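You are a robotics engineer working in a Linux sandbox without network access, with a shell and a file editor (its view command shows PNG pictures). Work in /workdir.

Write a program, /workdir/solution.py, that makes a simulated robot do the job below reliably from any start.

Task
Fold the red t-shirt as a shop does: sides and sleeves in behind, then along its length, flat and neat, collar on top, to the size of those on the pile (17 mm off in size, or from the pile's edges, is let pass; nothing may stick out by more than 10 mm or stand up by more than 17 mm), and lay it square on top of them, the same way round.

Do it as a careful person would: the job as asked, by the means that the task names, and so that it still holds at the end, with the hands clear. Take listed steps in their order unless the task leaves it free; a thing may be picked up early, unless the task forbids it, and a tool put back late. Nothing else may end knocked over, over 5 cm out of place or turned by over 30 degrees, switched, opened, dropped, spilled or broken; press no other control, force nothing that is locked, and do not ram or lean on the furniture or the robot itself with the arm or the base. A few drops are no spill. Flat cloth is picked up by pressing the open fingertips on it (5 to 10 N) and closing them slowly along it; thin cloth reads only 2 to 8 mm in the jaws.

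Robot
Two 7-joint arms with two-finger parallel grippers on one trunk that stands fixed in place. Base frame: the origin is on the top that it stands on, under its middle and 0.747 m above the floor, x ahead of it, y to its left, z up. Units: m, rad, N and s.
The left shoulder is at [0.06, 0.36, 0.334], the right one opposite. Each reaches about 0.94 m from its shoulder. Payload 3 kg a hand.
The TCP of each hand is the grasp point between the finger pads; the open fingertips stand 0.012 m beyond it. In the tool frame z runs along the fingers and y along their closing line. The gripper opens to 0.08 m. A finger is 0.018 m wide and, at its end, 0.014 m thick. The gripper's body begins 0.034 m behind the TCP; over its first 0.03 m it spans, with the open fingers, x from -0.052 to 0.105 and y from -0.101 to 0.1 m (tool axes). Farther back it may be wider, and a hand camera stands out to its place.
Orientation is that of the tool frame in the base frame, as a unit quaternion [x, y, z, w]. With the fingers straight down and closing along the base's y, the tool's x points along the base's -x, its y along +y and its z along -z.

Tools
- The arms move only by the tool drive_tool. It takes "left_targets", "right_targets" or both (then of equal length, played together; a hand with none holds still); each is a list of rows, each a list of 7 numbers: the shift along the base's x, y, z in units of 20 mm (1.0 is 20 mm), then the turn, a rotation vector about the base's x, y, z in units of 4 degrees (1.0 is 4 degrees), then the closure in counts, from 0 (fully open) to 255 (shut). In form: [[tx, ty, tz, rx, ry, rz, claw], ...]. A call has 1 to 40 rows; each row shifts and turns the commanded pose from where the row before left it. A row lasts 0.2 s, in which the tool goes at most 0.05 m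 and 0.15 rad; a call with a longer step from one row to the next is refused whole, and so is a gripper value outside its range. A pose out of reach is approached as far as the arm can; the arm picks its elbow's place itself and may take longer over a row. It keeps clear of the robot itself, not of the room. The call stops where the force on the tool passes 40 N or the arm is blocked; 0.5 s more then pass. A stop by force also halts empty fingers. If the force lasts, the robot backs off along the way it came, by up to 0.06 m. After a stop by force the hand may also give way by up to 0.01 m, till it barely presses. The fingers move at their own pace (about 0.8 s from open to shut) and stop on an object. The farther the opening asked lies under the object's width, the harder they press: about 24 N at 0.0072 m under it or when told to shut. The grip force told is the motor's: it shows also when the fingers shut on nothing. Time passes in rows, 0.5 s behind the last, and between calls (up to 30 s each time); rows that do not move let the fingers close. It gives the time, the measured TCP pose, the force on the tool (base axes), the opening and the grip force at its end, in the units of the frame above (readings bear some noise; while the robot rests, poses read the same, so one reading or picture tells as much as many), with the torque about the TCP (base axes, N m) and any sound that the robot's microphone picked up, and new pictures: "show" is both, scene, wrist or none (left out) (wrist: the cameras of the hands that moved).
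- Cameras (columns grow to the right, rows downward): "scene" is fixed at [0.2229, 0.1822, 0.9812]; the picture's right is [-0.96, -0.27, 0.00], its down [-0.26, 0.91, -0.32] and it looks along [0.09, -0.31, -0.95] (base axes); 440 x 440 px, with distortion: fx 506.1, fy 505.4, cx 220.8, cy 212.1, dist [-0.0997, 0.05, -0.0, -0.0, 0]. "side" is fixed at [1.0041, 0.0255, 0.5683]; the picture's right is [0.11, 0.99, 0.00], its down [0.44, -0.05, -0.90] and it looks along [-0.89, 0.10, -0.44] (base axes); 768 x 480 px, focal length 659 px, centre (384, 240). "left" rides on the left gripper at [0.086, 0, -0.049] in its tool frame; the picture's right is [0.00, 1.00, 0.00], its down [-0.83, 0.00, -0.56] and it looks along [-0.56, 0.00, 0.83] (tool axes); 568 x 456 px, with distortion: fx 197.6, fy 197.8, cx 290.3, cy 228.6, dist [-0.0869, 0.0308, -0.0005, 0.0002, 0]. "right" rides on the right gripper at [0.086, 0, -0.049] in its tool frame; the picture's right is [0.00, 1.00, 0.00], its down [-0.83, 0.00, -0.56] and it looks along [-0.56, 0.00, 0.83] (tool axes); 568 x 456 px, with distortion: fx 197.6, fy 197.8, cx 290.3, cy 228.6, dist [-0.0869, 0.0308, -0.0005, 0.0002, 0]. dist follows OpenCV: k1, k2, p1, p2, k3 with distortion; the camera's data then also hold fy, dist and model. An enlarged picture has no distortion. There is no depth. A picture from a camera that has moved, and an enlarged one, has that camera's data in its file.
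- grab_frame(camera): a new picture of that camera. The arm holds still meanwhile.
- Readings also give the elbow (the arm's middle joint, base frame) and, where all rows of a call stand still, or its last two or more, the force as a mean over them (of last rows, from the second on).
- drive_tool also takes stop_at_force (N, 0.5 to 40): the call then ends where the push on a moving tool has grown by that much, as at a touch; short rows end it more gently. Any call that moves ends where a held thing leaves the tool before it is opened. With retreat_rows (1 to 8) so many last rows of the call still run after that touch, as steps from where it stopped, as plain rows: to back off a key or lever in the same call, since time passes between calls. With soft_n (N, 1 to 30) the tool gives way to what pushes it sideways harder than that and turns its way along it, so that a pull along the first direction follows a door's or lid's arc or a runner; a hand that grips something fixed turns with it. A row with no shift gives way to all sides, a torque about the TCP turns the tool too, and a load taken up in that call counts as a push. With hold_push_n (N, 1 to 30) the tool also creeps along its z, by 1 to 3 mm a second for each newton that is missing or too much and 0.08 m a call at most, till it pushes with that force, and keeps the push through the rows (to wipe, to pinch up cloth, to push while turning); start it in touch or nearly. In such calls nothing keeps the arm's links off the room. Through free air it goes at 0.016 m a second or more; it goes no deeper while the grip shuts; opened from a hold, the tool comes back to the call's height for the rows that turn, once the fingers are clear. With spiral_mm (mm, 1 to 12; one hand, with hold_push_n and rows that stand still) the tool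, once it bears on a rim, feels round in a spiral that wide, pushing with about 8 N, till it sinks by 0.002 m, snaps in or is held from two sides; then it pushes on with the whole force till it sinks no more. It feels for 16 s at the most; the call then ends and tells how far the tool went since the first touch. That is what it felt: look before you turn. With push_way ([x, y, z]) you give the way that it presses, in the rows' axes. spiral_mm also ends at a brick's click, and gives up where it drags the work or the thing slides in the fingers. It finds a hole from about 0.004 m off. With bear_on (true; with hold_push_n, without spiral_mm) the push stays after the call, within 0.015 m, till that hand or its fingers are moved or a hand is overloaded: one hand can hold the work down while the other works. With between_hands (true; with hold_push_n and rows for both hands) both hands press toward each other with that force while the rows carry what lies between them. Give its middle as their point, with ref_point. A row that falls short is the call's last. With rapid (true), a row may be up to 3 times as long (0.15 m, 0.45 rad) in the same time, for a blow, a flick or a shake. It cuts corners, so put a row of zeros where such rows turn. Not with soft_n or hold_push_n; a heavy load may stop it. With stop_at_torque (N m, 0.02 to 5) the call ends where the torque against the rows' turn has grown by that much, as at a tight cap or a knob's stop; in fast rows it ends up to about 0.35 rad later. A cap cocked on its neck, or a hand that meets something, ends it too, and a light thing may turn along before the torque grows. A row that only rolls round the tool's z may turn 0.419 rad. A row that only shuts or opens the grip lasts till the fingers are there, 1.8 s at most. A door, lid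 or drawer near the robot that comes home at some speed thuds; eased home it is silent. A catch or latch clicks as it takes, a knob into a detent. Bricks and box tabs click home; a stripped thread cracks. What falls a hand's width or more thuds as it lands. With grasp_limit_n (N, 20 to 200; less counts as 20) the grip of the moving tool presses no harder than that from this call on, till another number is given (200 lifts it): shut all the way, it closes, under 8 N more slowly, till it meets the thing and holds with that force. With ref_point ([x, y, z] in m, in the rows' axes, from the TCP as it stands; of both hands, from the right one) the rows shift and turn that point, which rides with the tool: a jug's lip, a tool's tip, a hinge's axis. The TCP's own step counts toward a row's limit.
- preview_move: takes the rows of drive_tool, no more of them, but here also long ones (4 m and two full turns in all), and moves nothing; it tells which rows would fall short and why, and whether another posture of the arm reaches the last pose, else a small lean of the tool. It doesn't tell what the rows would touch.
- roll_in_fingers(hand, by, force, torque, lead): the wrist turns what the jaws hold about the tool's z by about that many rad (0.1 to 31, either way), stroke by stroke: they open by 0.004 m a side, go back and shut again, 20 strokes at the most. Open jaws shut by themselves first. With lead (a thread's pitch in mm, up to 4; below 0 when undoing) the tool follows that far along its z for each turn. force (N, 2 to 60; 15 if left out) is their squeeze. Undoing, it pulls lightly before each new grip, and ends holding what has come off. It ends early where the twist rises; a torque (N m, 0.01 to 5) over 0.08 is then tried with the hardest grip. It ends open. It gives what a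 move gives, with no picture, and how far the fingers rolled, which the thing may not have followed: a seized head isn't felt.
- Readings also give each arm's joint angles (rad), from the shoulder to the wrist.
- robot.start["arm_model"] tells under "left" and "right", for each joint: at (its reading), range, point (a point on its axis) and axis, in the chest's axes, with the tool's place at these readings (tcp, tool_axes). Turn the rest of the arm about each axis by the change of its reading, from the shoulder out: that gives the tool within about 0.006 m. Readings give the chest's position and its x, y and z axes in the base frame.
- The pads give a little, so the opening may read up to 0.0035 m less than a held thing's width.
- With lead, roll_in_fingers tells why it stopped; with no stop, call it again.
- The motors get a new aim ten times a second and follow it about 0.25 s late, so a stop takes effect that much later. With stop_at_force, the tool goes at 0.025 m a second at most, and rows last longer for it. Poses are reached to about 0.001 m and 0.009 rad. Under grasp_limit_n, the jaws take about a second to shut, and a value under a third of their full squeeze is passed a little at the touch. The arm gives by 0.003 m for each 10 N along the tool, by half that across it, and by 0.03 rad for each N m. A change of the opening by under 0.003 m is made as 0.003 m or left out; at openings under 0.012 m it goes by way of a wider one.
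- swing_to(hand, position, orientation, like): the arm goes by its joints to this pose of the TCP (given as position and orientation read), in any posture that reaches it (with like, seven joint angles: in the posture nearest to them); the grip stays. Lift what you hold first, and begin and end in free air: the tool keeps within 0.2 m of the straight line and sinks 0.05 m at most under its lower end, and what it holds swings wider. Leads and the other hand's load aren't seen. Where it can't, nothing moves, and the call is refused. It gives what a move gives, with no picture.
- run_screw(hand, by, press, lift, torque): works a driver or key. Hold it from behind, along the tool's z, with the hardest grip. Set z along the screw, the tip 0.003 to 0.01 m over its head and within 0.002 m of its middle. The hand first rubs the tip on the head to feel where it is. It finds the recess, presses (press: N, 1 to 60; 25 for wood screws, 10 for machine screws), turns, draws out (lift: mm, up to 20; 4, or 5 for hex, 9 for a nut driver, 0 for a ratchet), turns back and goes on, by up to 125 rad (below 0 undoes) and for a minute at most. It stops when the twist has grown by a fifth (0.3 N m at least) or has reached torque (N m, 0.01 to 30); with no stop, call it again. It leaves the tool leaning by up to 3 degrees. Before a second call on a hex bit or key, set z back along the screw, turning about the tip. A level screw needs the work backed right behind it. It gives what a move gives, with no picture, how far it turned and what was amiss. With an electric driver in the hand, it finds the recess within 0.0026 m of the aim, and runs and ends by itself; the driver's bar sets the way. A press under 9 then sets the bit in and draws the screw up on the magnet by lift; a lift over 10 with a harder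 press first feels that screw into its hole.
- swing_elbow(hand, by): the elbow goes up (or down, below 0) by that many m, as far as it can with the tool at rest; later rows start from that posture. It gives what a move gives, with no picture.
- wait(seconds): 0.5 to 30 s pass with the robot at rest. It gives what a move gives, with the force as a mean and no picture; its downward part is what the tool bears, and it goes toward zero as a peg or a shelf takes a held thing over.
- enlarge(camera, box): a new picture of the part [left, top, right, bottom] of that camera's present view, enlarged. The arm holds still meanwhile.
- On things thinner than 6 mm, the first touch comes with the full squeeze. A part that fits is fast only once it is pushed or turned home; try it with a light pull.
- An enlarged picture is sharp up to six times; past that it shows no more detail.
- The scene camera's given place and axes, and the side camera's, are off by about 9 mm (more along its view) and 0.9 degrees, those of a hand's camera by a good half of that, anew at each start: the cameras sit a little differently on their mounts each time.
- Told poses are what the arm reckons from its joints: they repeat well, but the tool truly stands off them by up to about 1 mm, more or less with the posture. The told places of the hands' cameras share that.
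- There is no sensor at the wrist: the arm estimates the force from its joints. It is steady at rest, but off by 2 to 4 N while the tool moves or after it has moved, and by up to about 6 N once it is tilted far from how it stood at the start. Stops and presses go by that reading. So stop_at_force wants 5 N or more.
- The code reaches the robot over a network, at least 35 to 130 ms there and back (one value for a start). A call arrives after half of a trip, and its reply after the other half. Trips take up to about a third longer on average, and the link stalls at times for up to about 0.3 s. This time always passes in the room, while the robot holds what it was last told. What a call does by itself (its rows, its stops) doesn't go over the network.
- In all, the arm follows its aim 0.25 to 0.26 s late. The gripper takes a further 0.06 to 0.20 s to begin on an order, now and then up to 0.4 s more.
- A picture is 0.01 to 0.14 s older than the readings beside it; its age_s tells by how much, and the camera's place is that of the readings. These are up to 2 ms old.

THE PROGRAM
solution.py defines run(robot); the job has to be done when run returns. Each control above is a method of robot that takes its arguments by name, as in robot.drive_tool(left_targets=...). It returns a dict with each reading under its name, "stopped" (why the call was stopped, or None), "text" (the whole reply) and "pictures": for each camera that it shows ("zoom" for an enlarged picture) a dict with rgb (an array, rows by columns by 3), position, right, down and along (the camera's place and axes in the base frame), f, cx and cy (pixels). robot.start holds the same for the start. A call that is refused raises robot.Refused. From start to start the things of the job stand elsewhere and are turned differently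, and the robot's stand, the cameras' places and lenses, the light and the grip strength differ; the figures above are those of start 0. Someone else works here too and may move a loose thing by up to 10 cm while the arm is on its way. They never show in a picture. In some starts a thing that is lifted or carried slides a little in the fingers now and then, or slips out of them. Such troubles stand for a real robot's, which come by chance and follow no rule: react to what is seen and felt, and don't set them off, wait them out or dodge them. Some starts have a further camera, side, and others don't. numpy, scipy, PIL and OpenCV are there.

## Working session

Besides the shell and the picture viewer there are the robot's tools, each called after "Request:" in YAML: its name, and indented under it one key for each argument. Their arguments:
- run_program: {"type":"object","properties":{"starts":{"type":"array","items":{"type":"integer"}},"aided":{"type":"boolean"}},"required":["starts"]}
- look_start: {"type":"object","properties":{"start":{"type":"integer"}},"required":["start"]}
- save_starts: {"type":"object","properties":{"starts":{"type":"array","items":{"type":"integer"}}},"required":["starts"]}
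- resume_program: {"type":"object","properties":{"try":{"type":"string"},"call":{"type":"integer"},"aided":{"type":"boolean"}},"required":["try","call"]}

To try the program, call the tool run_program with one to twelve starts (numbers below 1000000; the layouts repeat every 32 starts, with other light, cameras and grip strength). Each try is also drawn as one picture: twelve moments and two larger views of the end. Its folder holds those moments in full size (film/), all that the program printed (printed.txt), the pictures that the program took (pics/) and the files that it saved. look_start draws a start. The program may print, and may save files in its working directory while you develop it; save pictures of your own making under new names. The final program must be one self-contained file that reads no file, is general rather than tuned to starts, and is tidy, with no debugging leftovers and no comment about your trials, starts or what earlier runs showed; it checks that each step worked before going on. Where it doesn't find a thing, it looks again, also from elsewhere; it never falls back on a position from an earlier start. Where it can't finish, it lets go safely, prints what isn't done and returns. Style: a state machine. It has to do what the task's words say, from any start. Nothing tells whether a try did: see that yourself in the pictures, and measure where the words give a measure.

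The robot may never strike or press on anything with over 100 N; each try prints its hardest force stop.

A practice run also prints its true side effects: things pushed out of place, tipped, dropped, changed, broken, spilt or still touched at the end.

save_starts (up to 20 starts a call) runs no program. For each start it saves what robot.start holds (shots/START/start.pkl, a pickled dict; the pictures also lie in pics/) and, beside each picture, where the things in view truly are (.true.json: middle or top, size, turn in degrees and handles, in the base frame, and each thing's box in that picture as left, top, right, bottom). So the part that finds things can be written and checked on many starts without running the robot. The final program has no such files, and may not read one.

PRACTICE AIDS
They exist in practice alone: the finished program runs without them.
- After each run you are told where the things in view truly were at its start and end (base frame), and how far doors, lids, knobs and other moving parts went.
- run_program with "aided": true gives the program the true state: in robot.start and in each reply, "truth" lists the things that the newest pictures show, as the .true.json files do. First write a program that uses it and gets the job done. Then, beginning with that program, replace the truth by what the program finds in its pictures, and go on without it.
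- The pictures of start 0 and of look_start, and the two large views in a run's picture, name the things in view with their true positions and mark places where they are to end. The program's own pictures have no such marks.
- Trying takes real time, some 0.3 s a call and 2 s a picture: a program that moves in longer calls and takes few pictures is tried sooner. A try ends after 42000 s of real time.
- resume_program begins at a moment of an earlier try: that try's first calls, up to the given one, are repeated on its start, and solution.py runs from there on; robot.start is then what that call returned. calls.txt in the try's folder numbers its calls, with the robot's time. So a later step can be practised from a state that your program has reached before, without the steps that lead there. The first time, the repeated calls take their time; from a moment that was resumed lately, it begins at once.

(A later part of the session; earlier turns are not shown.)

Request:
run_program:
  starts: [370,372,330,293,367,402]
  aided: true

```text
start 370: the program ran to its end; ended at 260 s after 228 calls; force stops 2, the hardest at 52 N; side effects: none; picture: runs/082_start370/film.png
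truly, at the start (base frame, m): red t-shirt middle [0.136, 0.124, 0.015], its own corners (two of the hem, then the upper outer ends) [[0.095, 0.086, -0.004], [0.138, 0.131, -0.005], [0.186, 0.075, -0.006], [0.058, 0.22, -0.006]], the middle of its top edge [0.169, 0.172, -0.005], 22% lying open; folded blue t-shirt middle [0.232, -0.124, 0.045], turned -48.0 degrees
truly, at the end (base frame, m): red t-shirt middle [0.136, 0.124, 0.015], its own corners (two of the hem, then the upper outer ends) [[0.095, 0.086, -0.004], [0.138, 0.131, -0.005], [0.186, 0.075, -0.006], [0.058, 0.22, -0.006]], the middle of its top edge [0.169, 0.172, -0.005], 22% lying open; folded blue t-shirt middle [0.234, -0.124, 0.045], turned -49.0 degrees; folded yellow t-shirt middle [0.242, -0.123, 0.024], turned -47.0 degrees; folded green t-shirt middle [0.234, -0.123, 0.003], turned -50.0 degrees

start 372: the program ran to its end; ended at 241 s after 216 calls; force stops 0; side effects: none; picture: runs/082_start372/film.png
truly, at the start (base frame, m): red t-shirt middle [0.202, -0.128, 0.021], its own corners (two of the hem, then the upper outer ends) [[0.169, -0.172, 0.003], [0.203, -0.12, 0.001], [0.261, -0.166, 0.001], [0.108, -0.048, 0.001]], the middle of its top edge [0.225, -0.075, 0.001], 22% lying open; folded blue t-shirt middle [0.301, -0.461, 0.052], turned -108.0 degrees; folded yellow t-shirt middle [0.308, -0.464, 0.03], turned -107.0 degrees; folded green t-shirt middle [0.303, -0.455, 0.01], turned -109.0 degrees
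truly, at the end (base frame, m): red t-shirt middle [0.202, -0.128, 0.021], its own corners (two of the hem, then the upper outer ends) [[0.169, -0.172, 0.003], [0.203, -0.12, 0.001], [0.261, -0.166, 0.001], [0.108, -0.048, 0.001]], the middle of its top edge [0.225, -0.075, 0.001], 22% lying open; folded blue t-shirt middle [0.303, -0.459, 0.051], turned -108.0 degrees; folded yellow t-shirt middle [0.31, -0.462, 0.03], turned -106.0 degrees; folded green t-shirt middle [0.305, -0.453, 0.01], turned -109.0 degrees

start 330: the program ran to its end; ended at 241 s after 210 calls; force stops 1, the hardest at 45 N; side effects: none; picture: runs/082_start330/film.png
truly, at the start (base frame, m): red t-shirt middle [0.216, 0.098, 0.018], its own corners (two of the hem, then the upper outer ends) [[0.263, 0.129, 0.0], [0.213, 0.092, -0.002], [0.174, 0.155, -0.002], [0.277, -0.008, -0.002]], the middle of its top edge [0.176, 0.057, -0.001], 22% lying open; folded blue t-shirt middle [0.304, 0.532, 0.049], turned 82.0 degrees; folded yellow t-shirt middle [0.291, 0.533, 0.027], turned 83.0 degrees; folded green t-shirt middle [0.297, 0.529, 0.007], turned 81.0 degrees
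truly, at the end (base frame, m): red t-shirt middle [0.216, 0.098, 0.018], its own corners (two of the hem, then the upper outer ends) [[0.263, 0.129, 0.0], [0.213, 0.092, -0.002], [0.174, 0.155, -0.002], [0.277, -0.008, -0.002]], the middle of its top edge [0.176, 0.057, -0.001], 22% lying open; folded blue t-shirt middle [0.304, 0.535, 0.049], turned 82.0 degrees; folded yellow t-shirt middle [0.29, 0.537, 0.027], turned 83.0 degrees; folded green t-shirt middle [0.297, 0.532, 0.007], turned 80.0 degrees

start 293: the program ran to its end; ended at 246 s after 214 calls; force stops 1, the hardest at 40 N; side effects: none; picture: runs/082_start293/film.png
truly, at the start (base frame, m): red t-shirt middle [0.187, 0.141, 0.017], its own corners (two of the hem, then the upper outer ends) [[0.14, 0.112, -0.002], [0.19, 0.147, -0.003], [0.227, 0.084, -0.004], [0.129, 0.25, -0.003]], the middle of its top edge [0.228, 0.182, -0.003], 22% lying open
truly, at the end (base frame, m): red t-shirt middle [0.187, 0.141, 0.017], its own corners (two of the hem, then the upper outer ends) [[0.14, 0.112, -0.002], [0.19, 0.147, -0.003], [0.227, 0.084, -0.004], [0.129, 0.25, -0.003]], the middle of its top edge [0.228, 0.182, -0.003], 22% lying open; folded blue t-shirt middle [0.189, -0.142, 0.047], turned -72.0 degrees; folded yellow t-shirt middle [0.197, -0.148, 0.026], turned -70.0 degrees; folded green t-shirt middle [0.189, -0.149, 0.005], turned -71.0 degrees

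start 367: the program ran to its end; ended at 250 s after 221 calls; force stops 0; side effects: none; picture: runs/082_start367/film.png
truly, at the start (base frame, m): red t-shirt middle [0.171, 0.152, 0.015], its own corners (two of the hem, then the upper outer ends) [[0.225, 0.164, -0.004], [0.166, 0.148, -0.006], [0.152, 0.22, -0.006], [0.19, 0.031, -0.006]], the middle of its top edge [0.119, 0.128, -0.005], 22% lying open; folded blue t-shirt middle [0.189, 0.534, 0.045], turned 63.0 degrees; folded green t-shirt middle [0.186, 0.536, 0.003], turned 61.0 degrees
truly, at the end (base frame, m): red t-shirt middle [0.171, 0.152, 0.015], its own corners (two of the hem, then the upper outer ends) [[0.225, 0.164, -0.004], [0.166, 0.148, -0.006], [0.152, 0.22, -0.006], [0.19, 0.031, -0.006]], the middle of its top edge [0.119, 0.128, -0.005], 22% lying open; folded blue t-shirt middle [0.188, 0.532, 0.045], turned 61.0 degrees; folded yellow t-shirt middle [0.185, 0.54, 0.024], turned 63.0 degrees; folded green t-shirt middle [0.189, 0.53, 0.003], turned 60.0 degrees

start 402: the program ran to its end; ended at 240 s after 205 calls; force stops 3, the hardest at 50 N; side effects: none; picture: runs/082_start402/film.png
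truly, at the start (base frame, m): red t-shirt middle [0.136, 0.124, 0.015], its own corners (two of the hem, then the upper outer ends) [[0.095, 0.086, -0.004], [0.138, 0.131, -0.005], [0.186, 0.075, -0.006], [0.058, 0.22, -0.006]], the middle of its top edge [0.169, 0.172, -0.005], 22% lying open
truly, at the end (base frame, m): red t-shirt middle [0.136, 0.124, 0.015], its own corners (two of the hem, then the upper outer ends) [[0.095, 0.086, -0.004], [0.138, 0.131, -0.005], [0.186, 0.075, -0.006], [0.058, 0.22, -0.006]], the middle of its top edge [0.169, 0.172, -0.005], 22% lying open; folded blue t-shirt middle [0.232, -0.122, 0.045], turned -52.0 degrees; folded yellow t-shirt middle [0.239, -0.123, 0.024], turned -50.0 degrees; folded green t-shirt middle [0.233, -0.126, 0.003], turned -50.0 degrees
```

```bash
cd /workdir/dev; for F in 10 13; do cat ../runs/082_*/notes.txt | grep "^DRAG $F" | awk '{printf "%s/%s ",$3,$4} END{print ""}'; done; grep '^STOP\|^PRINT\|CRASH' ../runs/082_*/notes.txt | cut -c18-20,31-160
```

```text
-8/4.0 -2/0.0 -1/0.0 1/1.0 2/0.0 -7/0.0 -3/0.0 -1/1.0 2/0.0 2/0.0 3/0.0 0/0.0 3/0.0 3/0.0 2/0.0 3/0.0 -1/1.0 -1/0.0 -1/0.0 1/0.0 1/0.0 3/0.0 2/0.0 2/1.0 1/0.0 1/0.0 2/0.0 0/1.0 1/0.0 -2/0.0 4/1.0 1/1.0 0/0.0 0/0.0 1/0.0 0/0.0 -1/1.0 3/0.0 0/0.0 1/1.0 -6/0.0 -3/0.0 -4/0.0 0/0.0 -2/0.0 0/0.0 4/0.0 0/0.0 
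-1/0.0 -1/0.0 0/0.0 -2/0.0 1/2.0 0/0.0 -4/2.0 0/0.0 3/0.0 3/0.0 3/0.0 4/0.0 3/0.0 3/0.0 3/0.0 3/0.0 4/0.0 2/0.0 3/0.0 2/0.0 3/0.0 2/0.0 3/0.0 1/0.0 2/0.0 1/0.0 1/0.0 2/0.0 2/0.0 0/0.0 1/0.0 -2/0.0 -3/1.0 1/0.0 3/0.0 2/1.0 0/0.0 2/0.0 3/0.0 -3/0.0 -3/3.0 3/0.0 2/0.0 2/0.0 -2/0.0 1/1.0 2/0.0 1/0.0 
293:STOP 20 stopped in row 16 (right hand): the force on the tool passed its limit at 40 N (the readings are from after the stop); th
330:STOP 120 stopped in row 4 (left hand): the force on the tool passed its limit at 45 N (the readings are from after the stop); the
370:STOP 172 stopped in row 3 (right hand): the force on the tool passed its limit at 48 N (the readings are from after the stop); th
370:STOP 184 stopped in row 5 (right hand): the force on the tool passed its limit at 52 N (the readings are from after the stop); th
402:STOP 80 stopped in row 3 (right hand): the force on the tool passed its limit at 44 N (the readings are from after the stop); the
402:STOP 153 stopped in row 5 (right hand): the force on the tool passed its limit at 50 N (the readings are from after the stop); th
402:STOP 154 stopped in row 3 (right hand): the force on the tool passed its limit at 43 N (the readings are from after the stop); th
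```

```bash
mkdir -p /tmp/w; cd /workdir; ls runs | tail -30; grep -h DRAG runs/082_*/notes.txt | head -100 | cut -c1-140
```

```text
079_start376
079_start379
079_start380
079_start383
080_start262
080_start293
080_start316
080_start330
080_start332
080_start349
080_start363
080_start366
080_start367
080_start370
080_start372
080_start379
081_start293
081_start330
081_start349
081_start367
081_start370
081_start372
081_start402
081_start404
082_start293
082_start330
082_start367
082_start370
082_start372
082_start402
DRAG 10 -8 4.0 0 0.0
DRAG 10 -2 0.0 0 0.0
DRAG 13 -1 0.0 0 0.0
DRAG 13 -1 0.0 0 0.0
DRAG 10 -1 0.0 0 0.0
DRAG 10 1 1.0 0 0.0
DRAG 13 0 0.0 0 0.0
DRAG 13 -2 0.0 0 0.0
DRAG 10 2 0.0 0 0.0
DRAG 10 -7 0.0 0 0.0
DRAG 13 1 2.0 0 0.0
DRAG 13 0 0.0 0 0.0
DRAG 10 -3 0.0 0 0.0
DRAG 10 -1 1.0 0 0.0
DRAG 13 -4 2.0 0 0.0
DRAG 13 0 0.0 0 0.0
DRAG 10 2 0.0 0 0.0
DRAG 10 2 0.0 0 0.0
DRAG 13 3 0.0 0 0.0
DRAG 13 3 0.0 0 0.0
DRAG 10 3 0.0 0 0.0
DRAG 10 0 0.0 0 0.0
DRAG 13 3 0.0 1 0.0
DRAG 13 4 0.0 0 0.0
DRAG 10 3 0.0 0 0.0
DRAG 10 3 0.0 0 0.0
DRAG 13 3 0.0 0 0.0
DRAG 13 3 0.0 0 0.0
DRAG 10 2 0.0 0 0.0
DRAG 10 3 0.0 0 0.0
DRAG 13 3 0.0 0 0.0
DRAG 13 3 0.0 0 0.0
DRAG 10 -1 1.0 0 0.0
DRAG 10 -1 0.0 0 0.0
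DRAG 13 4 0.0 0 0.0
DRAG 13 2 0.0 0 0.0
DRAG 10 -1 0.0 0 0.0
DRAG 10 1 0.0 0 0.0
DRAG 13 3 0.0 0 0.0
DRAG 13 2 0.0 0 0.0
DRAG 10 1 0.0 0 0.0
DRAG 10 3 0.0 0 0.0
DRAG 13 3 0.0 0 0.0
DRAG 13 2 0.0 0 0.0
DRAG 10 2 0.0 0 0.0
DRAG 10 2 1.0 0 0.0
DRAG 13 3 0.0 0 0.0
DRAG 13 1 0.0 0 0.0
DRAG 10 1 0.0 0 0.0
DRAG 10 1 0.0 0 0.0
DRAG 13 2 0.0 0 0.0
DRAG 13 1 0.0 0 0.0
DRAG 10 2 0.0 0 0.0
DRAG 10 0 1.0 0 0.0
DRAG 13 1 0.0 0 0.0
DRAG 13 2 0.0 0 0.0
DRAG 10 1 0.0 0 0.0
DRAG 10 -2 0.0 0 0.0
DRAG 13 2 0.0 1 0.0
DRAG 13 0 0.0 1 0.0
DRAG 10 4 1.0 0 0.0
DRAG 10 1 1.0 0 0.0
DRAG 13 1 0.0 0 0.0
DRAG 13 -2 0.0 0 0.0
DRAG 10 0 0.0 0 0.0
DRAG 10 0 0.0 0 0.0
DRAG 13 -3 1.0 0 0.0
DRAG 13 1 0.0 0 0.0
DRAG 10 1 0.0 0 0.0
DRAG 10 0 0.0 0 0.0
DRAG 13 3 0.0 0 0.0
DRAG 13 2 1.0 0 0.0
DRAG 10 -1 1.0 0 0.0
DRAG 10 3 0.0 0 0.0
DRAG 13 0 0.0 0 0.0
DRAG 13 2 0.0 0 0.0
DRAG 10 0 0.0 0 0.0
DRAG 10 1 1.0 0 0.0
DRAG 13 3 0.0 0 0.0
DRAG 13 -3 0.0 0 0.0
DRAG 10 -6 0.0 0 0.0
DRAG 10 -3 0.0 0 0.0
DRAG 13 -3 3.0 1 0.0
DRAG 13 3 0.0 0 0.0
DRAG 10 -4 0.0 0 0.0
DRAG 10 0 0.0 0 0.0
DRAG 13 2 0.0 0 0.0
DRAG 13 2 0.0 0 0.0
DRAG 10 -2 0.0 0 0.0
DRAG 10 0 0.0 0 0.0
DRAG 13 -2 0.0 2 0.0
DRAG 13 1 1.0 0 0.0
DRAG 10 4 0.0 0 0.0
DRAG 10 0 0.0 0 0.0
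DRAG 13 2 0.0 0 0.0
DRAG 13 1 0.0 0 0.0
```

```bash
cd /workdir/dev; wc -l m*.py; cat m50_job.py
```

```text
    66 m00_head.py
   467 m10_motion.py
   130 m20_camera.py
   309 m30_sight.py
   566 m40_hands.py
   661 m50_job.py
    12 map1.py
    10 mk.py
    13 mkl.py
  2234 total


# ----------------------------------------------------------------------------------------------
# The job, as a state machine: each state does one step and gives the state that follows.
# ----------------------------------------------------------------------------------------------

THICKNESS, TOLERANCE = 0.021, 0.017
# How much longer and wider a shirt ends up, patted flat on the pile, than its creases are laid apart.
SPREADING = np.array([0.009, 0.016])
# How much farther the pile's rounded rim reaches than it looks from above, and how well a length is measured.
RIM, ACCURACY = np.array([[0.0025, 0.0025], [0.0055, 0.0025]]), 0.0035
# How much farther in a side's crease comes to lie than halfway between the pinch and where it is let go.
SIDE_DRIFT = 0.008
# How far a folded shirt hangs aside for each degree that it is pinched askew.
SWAY = 0.0008
# How far ahead of the robot the shirt is spread, and the radius of the room that it takes.
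WORK_AHEAD, WORK_RADIUS = 0.3, 0.26
PILE_SHIFTS = Grid((-0.26, -0.46), (0.33, 0.47), 0.02).xy.reshape(-1, 2).round(3)
# How far a hand shifts sideways between the pictures that give a height.
STEREO = (-0.05, 0.05, 0.0)
MOST_STEPS, MOST_TROUBLES, MOST_SLIDES, MOST_PATS = 260, 30, 4, 12
# The steps that have to be left for a shirt to be taken off the pile and folded anew.
STEPS_TO_REDO = 80


def cheapest(choices, cost, enough):
    """The lowest cost and its choice; the search ends at one that is low enough."""
    best = (math.inf, None)
    for choice in choices:
        best = min(best, (cost(choice), choice), key=lambda pair: pair[0])
        if best[0] < enough:
            break
    return best


class Fold:
    """A fold in the shirt's own axes.

    Each span is a place to pinch and the place to lay it on. The fingers close along one heading and from this opening,
    and let go at this height.
    """

    def __init__(self, spans, closing, opening, height, price=0.0):
        self.spans, self.closing, self.opening, self.height, self.price = spans, closing, opening, height, price
        self.crease = spans.mean(axis=1)
        if closing:
            self.crease[:, 0] = 0.0, SHOULDER


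class Job:
    def __init__(self, robot):
        self.bench = Bench(robot)
        self.body = self.bench.body
        self.outline = self.frame = self.goal = self.home = self.shift = self.size = None
        self.released, self.edges, self.creases = {}, {}, {}
        self.stroked, self.bumps = [], []
        self.slides = self.pats = self.rejects = self.relapses = self.stuck = 0
        self.draws, self.spreads = 1, 0
        self.gauged = self.ridged = False
        self.resume = self.survey
        self.undone = "the t-shirt is not folded"

    def run(self):
        state, troubles = self.resume, 0
        for steps_left in range(MOST_STEPS, 0, -1):
            try:
                state = state()
            except Trouble as trouble:
                print(f"{state.__name__}: {trouble}")
                troubles, self.stuck = troubles + 1, self.stuck + 1
                if isinstance(trouble, Lost) or troubles == MOST_TROUBLES:
                    break
                if isinstance(trouble, Untidy) and self.resume == self.check_pile and steps_left < STEPS_TO_REDO:
                    break
                if isinstance(trouble, Untidy) or self.stuck > 5 and self.resume in (self.check_folds, self.locate_pile):
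                    self.resume, self.undone = self.make_room, "the t-shirt is not folded"
                    self.draws, self.stuck = 2, 0
                state = self.recover
            if state is None:
                return
        self.give_up()

    def recover(self):
        self.bench.let_go()
        return self.resume

    def give_up(self):
        try:
            self.bench.let_go()
            if self.home is not None:
                self.return_pile()
        except Trouble as trouble:
            print(f"clearing up: {trouble}")
        print(f"Not done: {self.undone}.")

    # Getting to know the place

    def survey(self):
        """Finds the table's edge and the pile from high up."""
        bench, body = self.bench, self.body
        for view in WIDE_VIEWS:
            bench.view(*view)
            pictures = [bench.picture(h) for h in HANDS]
            if view is WIDE_VIEWS[0]:
                table = bench.table = Table(pictures, body.table)
                # A top that ends right in front of the robot has open room beyond it; a deep one may stand against a wall.
                ahead = table.far + (0.35 if table.far < 0.58 else 0.0)
                behind = max(-table.normal @ arm.foot for arm in body.arms.values())
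                body.walls = [(table.normal, ahead), (-table.normal, behind + 0.28)]
            try:
                bench.set_pile(Pile(pictures, bench.table))
            except Trouble:
                continue
            bench.table.find_sides(pictures, bench.pile.frame.place(packet_pattern()))
            self.resume = self.size_up if self.gauged else self.gauge
            return self.resume
        raise Lost("the pile is not in sight")

    def gauge(self):
        """Touches a bare spot of the table with each hand, and sets its camera right by the fingertips."""
        bench, body = self.bench, self.body
        cloth = bench.look(0.02).points[::40]
        ring = [[*(0.1 * direction(a)), 0] for a in range(0, 360, 45)]
        heights = []
        for hand in HANDS:
            def price(origins, _):
                gaps = np.linalg.norm(origins[:, None] - cloth, axis=2).min(axis=1)
                return excess(0.12 - gaps) + 10 * np.linalg.norm(origins - [0.4, 0.1 * SIDE[hand]], axis=1)

            spot = bench.sites([0], ring, {hand: [[0, 0, 0]]}, price, 1)[0].origin
            plan = body.plan([{hand: [Way(at(spot, HOVER), heading(spot - body.arms[hand].foot), give=(30, 10, 0), claw=0),
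                                      Way(at(spot, 0.012)), Way(at(spot, -0.025), speed=0.006), Way(at(spot, HOVER))]}])
            bench.begin(plan)
            bench.check(body.move(part(plan.ways, 0, 2)))
            self.place_camera(hand)
            if not body.move(part(plan.ways, 2, 3), stop_at_force=6):
                raise Trouble("the table top was not felt")
            heights.append(body.tip(hand)[2] - tip_rise(body.now[hand].pose[4]))
            bench.check(body.move(part(plan.ways, 3)))
            bench.rest()
        body.table = bench.table.height = float(np.mean(heights))
        return self.align_cameras

    def place_camera(self, hand):
        pose = self.body.measured(hand)
        around = pose[:3] + np.array([[x, y, 0] for x in (-0.03, 0.025) for y in (-0.07, 0.07)]) @ rotation(pose).T
        self.bench.camera_shifts[hand] += camera_shift(self.bench.enlarged(hand, self.bench.picture(hand), around), pose)

    def align_cameras(self):
        """Turns each hand about its camera, and sets the camera's axes right so that its pictures agree."""
        bench, body = self.bench, self.body
        self.resume, self.gauged = self.survey, True
        shots = {h: [(bench.picture(h), body.measured(h))] for h in HANDS}
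        for yaw, pitch in ((-40, 18), (0, -15), (40, 18)):
            turned = rotation([0, 0, 0, yaw, pitch, 0])
            bench.check(body.move({h: [Way(picture.position + turned @ ((pose[:3] - picture.position) @ rotation(pose)),
                                           yaw, pitch, give=EXACT)] for h, ((picture, pose), *_) in shots.items()}))
            for hand in HANDS:
                shots[hand].append((bench.picture(hand), body.measured(hand)))
        bench.camera_turns = {h: camera_turn(*zip(*shots[h]), bench.table.height) for h in HANDS}
        return self.survey

    def size_up(self):
        """Measures the height of the pile, and the size to fold to."""
        bench, pile = self.bench, self.bench.pile
        self.resume = self.survey
        pictures = bench.measure_pile(STEREO)
        pile.top += np.median(pile.surface(pictures, -0.03, 0.03)[:, 2]) + ROUNDING / 2
        pile.measure(pictures[-1:], bench.table)
        self.size = pile.size - SPREADING
        return self.make_room

    def make_room(self):
        """Draws the pile aside if it stands where the shirt has to be spread."""
        bench, pile = self.bench, self.bench.pile
        self.resume = self.make_room
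        # On a narrow top that lies askew, the room is on its wider side.
        middle = WORK_AHEAD * np.array([1, -bench.table.normal[1] * np.interp(bench.table.far, [0.35, 0.45], [1.2, 0])])
        if pile.beside(middle) > WORK_RADIUS:
            return self.inspect
        outline = bench.look()
        outline = outline if pile.beside(outline.middle) > 0.03 else None
        hand, places = bench.nearest_first(pile.middle)[0], pile.middle + PILE_SHIFTS
        prices = (bench.routes(PILE_SHIFTS, outline)[0] + excess(WORK_RADIUS + 0.07 - pile.beside(middle - PILE_SHIFTS))
                  + 3 * bench.awkward(hand, places, pile.top)
                  + excess(0.13 - bench.table.inset(places), *[places @ normal + 0.22 - far for normal, far in self.body.walls[:1]]))
        self.shift_pile(PILE_SHIFTS[prices.argmin()], 0.025, outline)
        return self.inspect

    def shift_pile(self, shift, thickness, cloth=None):
        """Draws the pile along and looks where it has got to."""
        bench = self.bench
        self.home = bench.pile.middle if self.home is None else self.home
        bench.drag(shift, thickness, cloth)
        seen, = bench.look_at_pile(is_blue if cloth else is_red_or_blue)
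        if seen.area < 0.02:
            raise Trouble("the pile is not in sight")
        off = np.diff(bench.pile.overhang(seen.points), axis=0)[0] / 2 @ bench.pile.frame.axes
        bench.set_pile(bench.pile.moved(off))
        if norm(off) > 0.03:
            raise Trouble("the pile has not come all the way")

    # Spreading the shirt out

    def inspect(self):
        """Looks at the unfolded shirt and chooses the next step."""
        self.resume, self.edges = self.inspect, {}
        outline = self.outline = self.bench.look()
        if self.bench.pile.beside(outline.points).min() < -0.02 or self.stuck > 5:
            return self.gather
        if self.draws or self.stuck > 2:
            return self.draw_out
        self.frame = outline.hem()
        if self.frame is not None:
            self.released = {hand: self.frame.place(SLEEVE_TIP * [1, SIDE[hand]]) for hand in HANDS}
            self.spreads = 0
            whole, flaps = outline.refine(self.frame, pattern()), self.flaps()
            if self.front_up():
                return self.turn_round
            # A collar that two strokes have not brought out lies underneath.
            if flaps and (0 in flaps or self.flap_width(0) < 0.06):
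                return self.smooth
            if max(map(self.flap_width, range(len(FLAPS)))) < 0.03 + 0.007 * self.rejects and whole.scale.min() > 0.92:
                self.frame = Frame(whole.origin, whole.angle)
                return self.fold_side
            self.rejects += bool(self.stroked)
        return self.spread if self.spreads < 2 and self.far_corners() else self.draw_out

    def front_up(self):
        """Whether the print on the chest shows. On a flap that lies over the back it shows only in part, or nearer to the hem."""
        return (self.outline.printed > (0.0026 if 0 in self.flaps() else 0.0015)
                and self.frame.own(self.outline.print_points)[:, 0].mean() > 0.222)

    def lowest_corners(self):
        """The corners that hung down while two hands held the shirt, the lowest one first."""
        hull = self.outline.hull()
        drops = (hull - self.released["right"]) @ perp(self.released["left"] - self.released["right"])
        return hull[np.argsort(-drops)[:max(1, np.sum(drops > 0.6 * drops.max()))]]

    def far_corners(self):
        """The two corners farthest apart, the left one first, but not the same two again; None if they are too close."""
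        hull, again = self.outline.hull(), len(self.released) == 2
        pair = max(itertools.product(self.lowest_corners() if again else hull, hull), key=lambda p: norm(p[0] - p[1]))
        left, right = sorted(pair, key=lambda corner: -corner[1])
        return (left, right) if norm(left - right) > (0.36 if again else 0.41) and left[1] > right[1] + 0.1 else None

    def lead_corner(self):
        """The corner to draw the shirt out by, and the hand for it: the one that hung lowest, if the shirt has hung."""
        if len(self.released) == 1:
            (hand, place), = self.released.items()
            return self.outline.farthest(place), OTHER[hand]
        if len(self.released) == 2:
            # Now and then the farther hand takes it, so that the same tangle doesn't come round again.
            corner, self.relapses = self.lowest_corners()[0], self.relapses + 1
            return corner, self.bench.nearest_first(corner)[self.relapses % 3 == 0]
        return self.outline.farthest(self.outline.middle), "right"

    def handle(self, plan, thickness):
        """Pinches, carries and lets go as planned."""
        ways = self.bench.pinch(plan, self.outline, thickness)
        self.released = {}
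        self.bench.carry(ways)
        self.stuck = 0

    def shake_out(self, plan):
        self.handle(plan, 0.008)
        self.draws, self.spreads = max(self.draws - 1, 0), self.spreads + 1 if len(plan.ways) == 2 else 0
        self.released = {hand: ways[-3].tip[:2] for hand, ways in plan.ways.items()}
        self.stroked, self.slides = [], 0
        return self.inspect

    def farther(self, place):
        """How much farther from the edge to pinch near this place, for the pinches that failed there."""
        return 0.005 * self.bench.misses(place)

    def corner_grip(self, corner, inset, turn, play, opening):
        """A grip on a corner, clear of the table's edge, with the fingers closing so many degrees off the way that it points."""
        table, farther = self.bench.table, self.farther(corner)
        place, outward = self.outline.tip(corner, inset + farther)
        return Grip(place - max(0, 0.016 + farther - table.inset(place)) * table.normal, outward + turn, play, opening + farther)

    def gather(self):
        """Brings the shirt to the free part of the table as a heap."""
        bench, floor = self.bench, self.bench.table.height
        level, lift = floor, 0.06 if bench.pile.beside(self.outline.points).min() > 0 else 0.35
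        if bench.pile.beside(self.outline.points).max() < 0.09:
            self.outline, level = *bench.look_at_pile(is_red), bench.pile.top
        outline = self.outline
        inner = outline.points[outline.depth(outline.points) > 0.5 * outline.depths[outline.mask].max()][::10]
        places = {h: inner[np.argmin(bench.awkward(h, inner, level) - 30 * outline.depth(inner)
< truncated lines 301-410 >
...p.array(spans) * [1, side], 90, 0.026, 0.014, 1.3 * excess(along)))
        return folds

    def fold_side(self):
        """Folds a side in over the back, sleeve and all."""
        self.resume = self.check_folds
        fold = self.make_fold(self.side_folds(self.frame.own(self.outline.points)))
        if fold is None:
            return self.slide
        side = int(np.sign(fold.spans[0, 0, 1]))
        self.edges[side] = fold.spans[..., 1].mean() - side * SIDE_DRIFT
        return self.check_folds

    def fold_length(self):
        """Folds the upper half back over the lower one, so that the collar comes to lie on top."""
        outline, frame = self.outline, self.frame
        own, middle, shoulders = frame.own(outline.points), (self.creases[1] + self.creases[-1]) / 2, []
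        for side in (1, -1):
            edge = outline.edge(frame, 1, side, 0.37, 0.395)[:, 1]
            place = np.array([SHOULDER + 0.006, (np.median(edge) if len(edge) else self.creases[side](SHOULDER)) - side * 0.018])
            if outline.shows(frame.place([place]))[0]:
                place[0] = own[np.abs(own[:, 1] - place[1]) < 0.002, 0].max()
            shoulders.append(place)
        crease, spans = np.mean(shoulders, axis=0)[0] - self.size[0], []
        for shoulder in shoulders:
            along, across = shoulder - [0.033 + self.farther(frame.place(shoulder)), 0]
            spans.append([[along, across], [2 * crease - along, across + middle(2 * crease - along) - middle(along)]])
        if self.make_fold([Fold(np.array(spans), 0, 0.034, 0.022)]) is None:
            return self.slide
        self.frame, self.shift = Frame(frame.place([crease, middle(crease)]), frame.angle + 180), None
        return self.locate_pile

    def fold_price(self, fold, site, shifts=0.0):
        """A rough price for a fold with the shirt lying in this frame, or shifted from there."""
        bench, spans, prices = self.bench, site.place(fold.spans) + shifts, []
        for left, right in itertools.permutations(np.moveaxis(spans, -3, 0)):
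            prices.append(bench.awkward("left", left, 0) + bench.awkward("right", right, 0)
                          + 0.05 * excess(right[..., 1] - left[..., 1] + 0.15 - 0.6 * np.linalg.norm(left - right, axis=-1)))
        grips, ends = spans[..., 0, :], site.place([fold.crease]) + shifts
        return (fold.price + np.min(np.sum(prices, axis=-1), axis=0) + excess(-0.01 - bench.table.inset(ends)).sum(axis=(-1, -2))
                + 4 * excess(0.03 - bench.table.inset(grips), 0.09 - grips[..., 0]).sum(axis=-1))

    def fold_options(self, folds, site):
        """The most promising of these folds with the shirt lying in this frame, and the ways to make it."""
        fold = min(folds, key=lambda f: self.fold_price(f, site))
        spans = site.place(fold.spans)
        on_table = self.bench.table.inset(spans[:, 0]).min() > 0.012
        return fold, self.bench.folding(spans, site.angle + fold.closing, fold.opening, fold.height) if on_table else []

    def fold_cost(self, folds, site):
        fold, options = self.fold_options(folds, site)
        return fold.price + self.bench.cost(options, 25)

    def fold_site(self, folds, hands=None, first=lambda site: 0.0):
        """The cost of one of these folds where the shirt would lie best for it, and its frame there.

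        hands and first give the places and the cost of a move that comes before the fold.
        """
        bench, frame, cloth = self.bench, self.frame, self.shape()[::10]
        middle, loose = cloth.mean(axis=0), np.isin(np.sign(cloth[:, 1]), list(self.edges), invert=True)

        def price(origins, angle):
            turn = Frame((0, 0), angle)
            hanging = np.maximum(0, -bench.table.inset(origins[:, None] + turn.place(cloth))).mean(axis=1)
            shifts = origins + turn.place(middle) - frame.place(middle)
            halfway = Frame(frame.place(middle), (angle + frame.angle) / 2).place(cloth - middle) + shifts[:, None] / 2
            return (np.min([self.fold_price(fold, turn, origins[:, None, None]) for fold in folds], axis=0)
                    + ((angle - frame.angle) / (40 if self.edges else 20)) ** 2 + 500 * hanging + 30 * excess(hanging - 0.025)
                    + 0.02 * excess(np.linalg.norm(shifts, axis=1)) + 0.3 * bench.crowded(halfway, -0.01, 0.15).sum(axis=1))

        turns = np.arange(-108, 109, 6) if self.edges else np.arange(-60, 61, 5)
        return cheapest(bench.sites(frame.angle + turns, np.c_[cloth, 0.3 * loose], hands or {}, price, 10),
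                        lambda site: max(self.fold_cost(folds, site), first(site)), 35)

    def make_fold(self, folds):
        """Makes one of these folds and gives it. Where there is no room, gives None and sets the goal to slide the shirt to."""
        here = self.fold_cost(folds, self.frame)
        if here == math.inf and self.slides and self.frame.offset(self.goal, self.shape()) < 0.005:
            here, self.frame = self.fold_cost(folds, self.goal), self.goal
        if here > 50 and self.slides < MOST_SLIDES:
            there, self.goal = self.fold_site(folds)
            if there < 0.6 * here:
                return None
        if here == math.inf:
            raise Untidy("there is no room to fold the t-shirt where it lies")
        fold, options = self.fold_options(folds, self.frame)
        self.handle(self.body.plan(options, 25), 0.002 if len(self.edges) < 2 else 0.006)
        self.slides, self.stroked = 0, list(set(self.stroked))
        return fold

    def slide(self):
        """Slides the flat shirt toward where there is room for the next step."""
        bench = self.bench
        places = self.frame.own(self.outline.grid.xy[::16, ::16].reshape(-1, 2))
        places = places[(self.outline.depth(self.frame.place(places)) > 0.025) & (places[:, 0] < 0.38)]
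        goals = [self.frame.toward(self.goal, share, places.mean(axis=0)) for share in (1.0, 0.6, 0.35)]
        choices = ((goal, bench.sliding(places, self.frame, goal)[ranks]) for ranks in (slice(12), slice(12, None)) for goal in goals)
        choice = cheapest(choices, lambda choice: bench.cost(choice[1], 20), 60)[1]
        if choice:
            bench.push(self.body.plan(choice[1], 20), self.outline, 0.002 + 0.005 * len(self.edges))
            self.frame = choice[0]
        self.slides += 1 if choice else MOST_SLIDES
        return self.resume

    # Laying the shirt on the pile

    def locate_pile(self):
        """Looks at the pile again, and finds how far it has to come for both hands to reach over it."""
        self.resume = self.locate_pile
        self.bench.rest()
        self.bench.measure_pile()
        if self.shift is None:
            self.shift = self.pile_shift()
        return self.check_packet

    def pile_shift(self):
        bench, pile = self.bench, self.bench.pile

        def cost(shift):
            stand = pile.moved(shift)
            over = bench.cost(bench.laying(stand.frame, stand.top + 0.05, stand), pile=stand) + 8 * shift.any()
            return max(over, self.pickup_site(shift)[0] / 2) if over < 40 else 2 * over

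        prices, reach = bench.routes(PILE_SHIFTS)[0], 0
        for hand in HANDS:
            across = SIDE[hand] * np.sign(pile.frame.axes[1, 1]) * 0.05
            for along, height in ((0.03, 0.08), (0.225, 0.26)):
                reach += bench.awkward(hand, pile.frame.place([along, across]) + PILE_SHIFTS, height)
        shifts = PILE_SHIFTS[scattered(PILE_SHIFTS, prices + 0.15 * reach, 3) + scattered(PILE_SHIFTS, prices + reach, 7)]
        shift = cheapest([np.zeros(2), *shifts], cost, 30)[1]
        return np.zeros(2) if shift is None else shift

    def in_the_way(self, xy, shift):
        """A price for cloth at these places while the pile is drawn along by this shift."""
        legs = (self.bench.routes(shift[None])[1][0], shift)
        return sum(excess(0.025 - self.bench.pile.beside(xy - leg)).sum(axis=-1) for leg in legs) * shift.any()

    def pickup_cost(self, site, shift):
        bench, stand = self.bench, self.bench.pile.moved(shift)
        if self.in_the_way(site.place(packet_pattern()[::10]), shift) > 4:
            return math.inf
        return bench.cost(bench.laying(site, bench.table.height, stand), 25, stand)

    def pickup_site(self, shift):
        """The cost of carrying the folded shirt to the shifted pile from where it would lie best for that, and its frame there."""
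        bench, pile, cloth = self.bench, self.bench.pile, packet_pattern()[::10]

        def price(origins, angle):
            return ((wrap(angle - pile.frame.angle) / 25) ** 2 + (wrap(angle - self.frame.angle) / 50) ** 2
                    + 3 * self.in_the_way(origins[:, None] + Frame((0, 0), angle).place(cloth), shift)
                    + 20 * np.linalg.norm(origins + 0.11 * direction(angle) - [0.35, 0], axis=1))

        grips = {h: [[0.03, SIDE[h] * np.sign(pile.frame.axes[1, 1]) * 0.05, 0]] for h in HANDS}
        sites = bench.sites(pile.frame.angle + np.arange(-60, 61, 12), np.c_[cloth, 0 * cloth[:, 0]], grips, price, 10)
        return cheapest(sites, lambda site: self.pickup_cost(site, shift), 45)

    def check_packet(self):
        """Measures the folded shirt on the table and chooses what has to be moved before it can go on the pile."""
        bench = self.bench
        self.resume = self.locate_pile
        outline = self.outline = bench.look(0.012)
        fitted = outline.fit(packet_pattern(bench.pile.size), self.frame.angle + np.arange(-40, 41, 4))
        self.frame = Frame(fitted.origin, fitted.angle)
        longer, wider = np.ptp(self.frame.own(outline.points), axis=0) - bench.pile.size
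        # A collar that stands up makes the shirt look short, and falls flat when it is carried.
        if not (-0.05 < longer < 0.04 and -0.026 < wider < 0.016) or outline.printed < 0.001:
            raise Untidy("the folded t-shirt has not got the size of the others, with its front on top")
        self.undone = "the folded t-shirt does not lie on the pile"
        here = self.pickup_cost(self.frame, self.shift)
        if here > 50 * (1 + self.slides) and self.slides < MOST_SLIDES:
            there, self.goal = self.pickup_site(self.shift)
            if there < 0.7 * here:
                return self.slide
        return self.fetch_pile if self.shift.any() and here < math.inf else self.carry

    def fetch_pile(self):
        """Draws the pile to where both hands reach over it."""
        shift, self.shift = self.shift, None
        self.shift_pile(shift, 0.008, self.outline)
        self.shift = np.zeros(2)
        return self.locate_pile

    def carry(self):
        """Lays the folded shirt on the pile: with both hands, which keeps it flatter, or else with one."""
        bench, pile, level = self.bench, self.bench.pile, self.bench.table.height
        try:
            plan = self.body.plan(bench.laying(self.frame, level, pile), 25)
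        except NoWay:
            hand = bench.nearest_first(pile.middle)[0]
            bench.stand_aside(OTHER[hand])
            plan = self.body.plan(bench.laying(self.frame, level, pile, [hand]))
        # A shirt that is pinched askew hangs to one side, so the hands go that much to the other.
        skew, aimed = np.mean([(w[2].yaw - self.frame.angle) % 180 - 90 for w in plan.ways.values()]), copy.deepcopy(plan.ways)
        for way in itertools.chain(*part(aimed, -7).values()):
            way.tip = way.tip + at(SWAY * skew * pile.frame.axes[1], 0)
        with contextlib.suppress(NoWay):
            self.body.rows(aimed, {**self.body.now, **plan.first}, strict=True)
            plan.ways = aimed
        ways = bench.pinch(plan, self.outline, 0.012)
        self.resume, self.ridged, self.pats = self.check_pile, len(ways) == 1, 0
        bench.carry(ways)
        return self.check_pile

    def check_pile(self):
        """Measures how far the shirt stands up, and compares its edges with those of the pile under it."""
        bench, pile = self.bench, self.bench.pile
        self.resume = self.check_pile
        if not self.pats:
            bench.rest()
        pictures = bench.look_down(pile.middle, pile.top, STEREO)
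        shirt, both = bench.look_at_pile(is_red, is_red_or_blue, pictures=pictures[-1:])
        if not shirt.area or pile.beside(shirt.points).min() > 0:
            return self.check_packet
        self.undone = "the t-shirt does not lie flat and square on the pile"
        self.outline, beyond = shirt, pile.overhang(shirt.points) - RIM
        surface = pile.surface(pictures, 0.0, 0.06)
        surface = surface[shirt.depth(surface[:, :2]) > 0.012] - THICKNESS * UP
        standing = np.percentile(surface[:, 2], 99) if len(surface) else math.inf
        print(f"edges beyond those of the pile: {np.round(1000 * beyond.T).astype(int).tolist()} mm, "
              f"standing up: {1000 * standing:.0f} mm")
        off = max(np.abs([*beyond, beyond.sum(axis=0)]).max() + ACCURACY, (pile.overhang(both.points) - RIM - beyond).max())
        if off < 2 * TOLERANCE and standing > 0.65 * TOLERANCE and self.pats < MOST_PATS:
            high = surface[surface[:, 2] > 0.55 * TOLERANCE]
            self.bumps = high[scattered(high[:, :2], -high[:, 2], 4), :2]
            return self.pat
        if max(off, standing) > TOLERANCE:
            raise Untidy(self.undone)
        self.undone, self.resume = "the pile is not back in its place", self.finish
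        return self.finish

    def pat(self):
        """Presses the bumps flat. A ridge along the front is smoothed instead, by opening the fingers on it."""
        bench = self.bench
        places = bench.pile.frame.place([[0.15, 0], [0.085, 0]]) if self.ridged else self.bumps
        openings = np.arange(0.025, 0.061, 0.007) if self.ridged else [0.02]
        self.ridged, self.pats = False, self.pats + max(len(places), 3)
        for place in places:
            with contextlib.suppress(NoWay):
                plan = self.body.plan(bench.patting(place, openings[0], 10 if len(openings) > 1 else 60), 40)
                (hand, tip), = bench.touch(plan, None, 0.012).items()
                bench.check(self.body.move({hand: [Way(tip, claw=claw_for(opening)) for opening in openings]
                                            + plan.ways[hand][1::-1]}))
        return self.check_pile

    def return_pile(self):
        """Draws the pile back to where it stood."""
        self.bench.rest()
        if norm(self.home - self.bench.pile.middle) > 0.02:
            self.shift_pile(self.home - self.bench.pile.middle, 0.016)
        self.home, self.pats = None, min(self.pats, MOST_PATS // 2)
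        return self.check_pile

    def finish(self):
        if self.home is not None:
            return self.return_pile
        self.bench.rest()
        print("Done: the red t-shirt lies folded on the pile.")
        return None


def run(robot):
    Job(robot).run()
```

```bash
cd /workdir/dev; sed -n 298,412p m50_job.py
```

```text
            level)), 0.03)
        return self.inspect

    def draw_out(self):
        """Lifts the shirt by one corner and lays it down at full length, which shows the corner opposite."""
        return self.draw(*self.lead_corner())

    def turn_round(self):
        """Draws the shirt out with its sides changed over, so that it comes to lie on its other face next time."""
        own = self.frame.own(self.outline.points)
        return self.draw(self.outline.points[np.argmax(own[:, 1] + 0.1 * own[:, 0])], "right")

    def draw(self, corner, hand):
        bench, grip = self.bench, self.corner_grip(corner, 0.012, 90, 12, 0.032)
        if bench.awkward(hand, grip.place, 0) + bench.crowded(grip.place, 0.01) > 6:
            return self.gather
        bench.stand_aside(OTHER[hand])
        try:
            plan = self.body.plan(bench.drawing(hand, grip, self.outline.middle))
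        except NoWay:
            return self.gather
        return self.shake_out(plan)

    def spread(self):
        """Hangs the shirt between two corners and lays it down away from the robot."""
        # The first time, the shirt hangs doubled from a diagonal, and would slide off if that were laid at the table's edge.
        margin = 0.012 if self.spreads else 0.05
        for turns in ((0, 0), (0, 90), (90, 0)):
            grips = {hand: self.corner_grip(corner, 0.016, turn, 45, 0.036)
                     for hand, corner, turn in zip(HANDS, self.far_corners(), turns)}
            try:
                plan = self.body.plan(self.bench.spreading(grips, turns, margin), 25)
            except NoWay:
                continue
            return self.shake_out(plan)
        return self.draw_out

    def flap_width(self, flap):
        rim, way = FLAPS[flap]
        return np.percentile(self.outline.shortfall(self.frame.place(rim), way @ self.frame.axes), 70)

    def flaps(self):
        """The widths of the flaps that are worth a stroke, by their numbers; that of the collar is 0."""
        widths = {flap: self.flap_width(flap) for flap, (_, way) in enumerate(FLAPS)
                  if self.stroked.count(flap) < 2 and np.sign(way[1]) not in self.edges}
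        return {flap: width for flap, width in widths.items() if width > 0.02 + 0.007 * self.stroked.count(flap)}

    def smooth(self):
        """Slides the shirt to where it can be folded, and strokes open its upper edge, which lands folded over."""
        bench, frame = self.bench, self.frame
        flap, width = max(self.flaps().items(), key=lambda pair: pair[1] - 0.06 * abs(FLAPS[pair[0]][1][1]) ** 0.5)
        if not (self.stroked or self.edges or self.slides):
            hands = {h: [[0.06, 0, 0], [LENGTH + 0.04, 0, 0]] for h in HANDS}
            self.goal = self.fold_site(self.side_folds(pattern()), hands,
                                       lambda site: bench.cost(bench.stroking(site, flap, width), 25))[1] or frame
            if frame.offset(self.goal, HALF_SHIRT) > 0.025:
                return self.slide
        try:
            plan = self.body.plan(bench.stroking(frame, flap, width, self.size[1] / 2 if self.edges else BODY), 40)
        except NoWay:
            self.stroked.append(flap)
        else:
            bench.push(plan, self.outline, 0.004 + 0.004 * len(self.edges))
        self.stroked.append(flap)
        return self.resume

    # Folding

    def shape(self):
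        return pattern(self.edges.get(-1, -1.0), self.edges.get(1, 1.0))

    def check_folds(self):
        """Finds the shirt as it should lie by now, measures its side folds and chooses the next fold."""
        self.resume = self.check_folds
        outline = self.outline = self.bench.look()
        fitted = outline.fit(self.shape(), self.frame.angle + np.arange(-60, 61, 4))
        frame = self.frame = Frame(fitted.origin, fitted.angle)
        if outline.agreement(frame.place(self.shape()), 0.015).mean() < 0.5:
            raise Untidy("the t-shirt has lost its shape")
        if not self.edges and self.front_up():
            return self.turn_round
        for side, wanted in self.edges.items():
            edge = outline.edge(frame, 1, side, 0.02, 0.39)
            self.creases[side] = np.poly1d(np.polyfit(*edge.T, 1) if len(edge) > 25 else [wanted])
            if (np.abs(edge[:, 1] - wanted) > 0.025).any():
                raise Untidy("a side fold is not straight")
        if self.flaps():
            return self.smooth
        return self.fold_side if len(self.edges) < 2 else self.fold_length

    def side_folds(self, own):
        """The side folds to choose from, for a shirt with these places of its own. The nearer the hem, the better."""
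        folds, width, table = [], self.size[1], self.bench.table
        for side, along in itertools.product([s for s in (1, -1) if s not in self.edges], (0.0, 0.03, 0.06)):
            half, spans = own * [1, side], []
            for corner, slope, inset in (([along, BODY], 1.0, [0.012, -0.009]), (SLEEVE_TIP, 0.3, [-0.003, -0.012])):
                # A corner that hangs over the table's edge is taken to be where it belongs, and has to be slid in first.
                if table.inset(self.frame.place(np.multiply(corner, [1, side]))) > -0.015:
                    corner = half[np.argmax(half[:, 1] - slope * np.abs(half[:, 0] - corner[0]))]
                place = np.add(corner, inset) + np.sign(inset) * self.farther(self.frame.place(np.multiply(corner, [1, side])))
                crease = side * self.creases[-side](place[0]) + width if self.edges else width / 2
                spans.append([place, [place[0], 2 * (crease + SIDE_DRIFT) - place[1]]])
            folds.append(Fold(np.array(spans) * [1, side], 90, 0.026, 0.014, 1.3 * excess(along)))
        return folds

    def fold_side(self):
        """Folds a side in over the back, sleeve and all."""
        self.resume = self.check_folds
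        fold = self.make_fold(self.side_folds(self.frame.own(self.outline.points)))
        if fold is None:
            return self.slide
        side = int(np.sign(fold.spans[0, 0, 1]))
        self.edges[side] = fold.spans[..., 1].mean() - side * SIDE_DRIFT
        return self.check_folds
```

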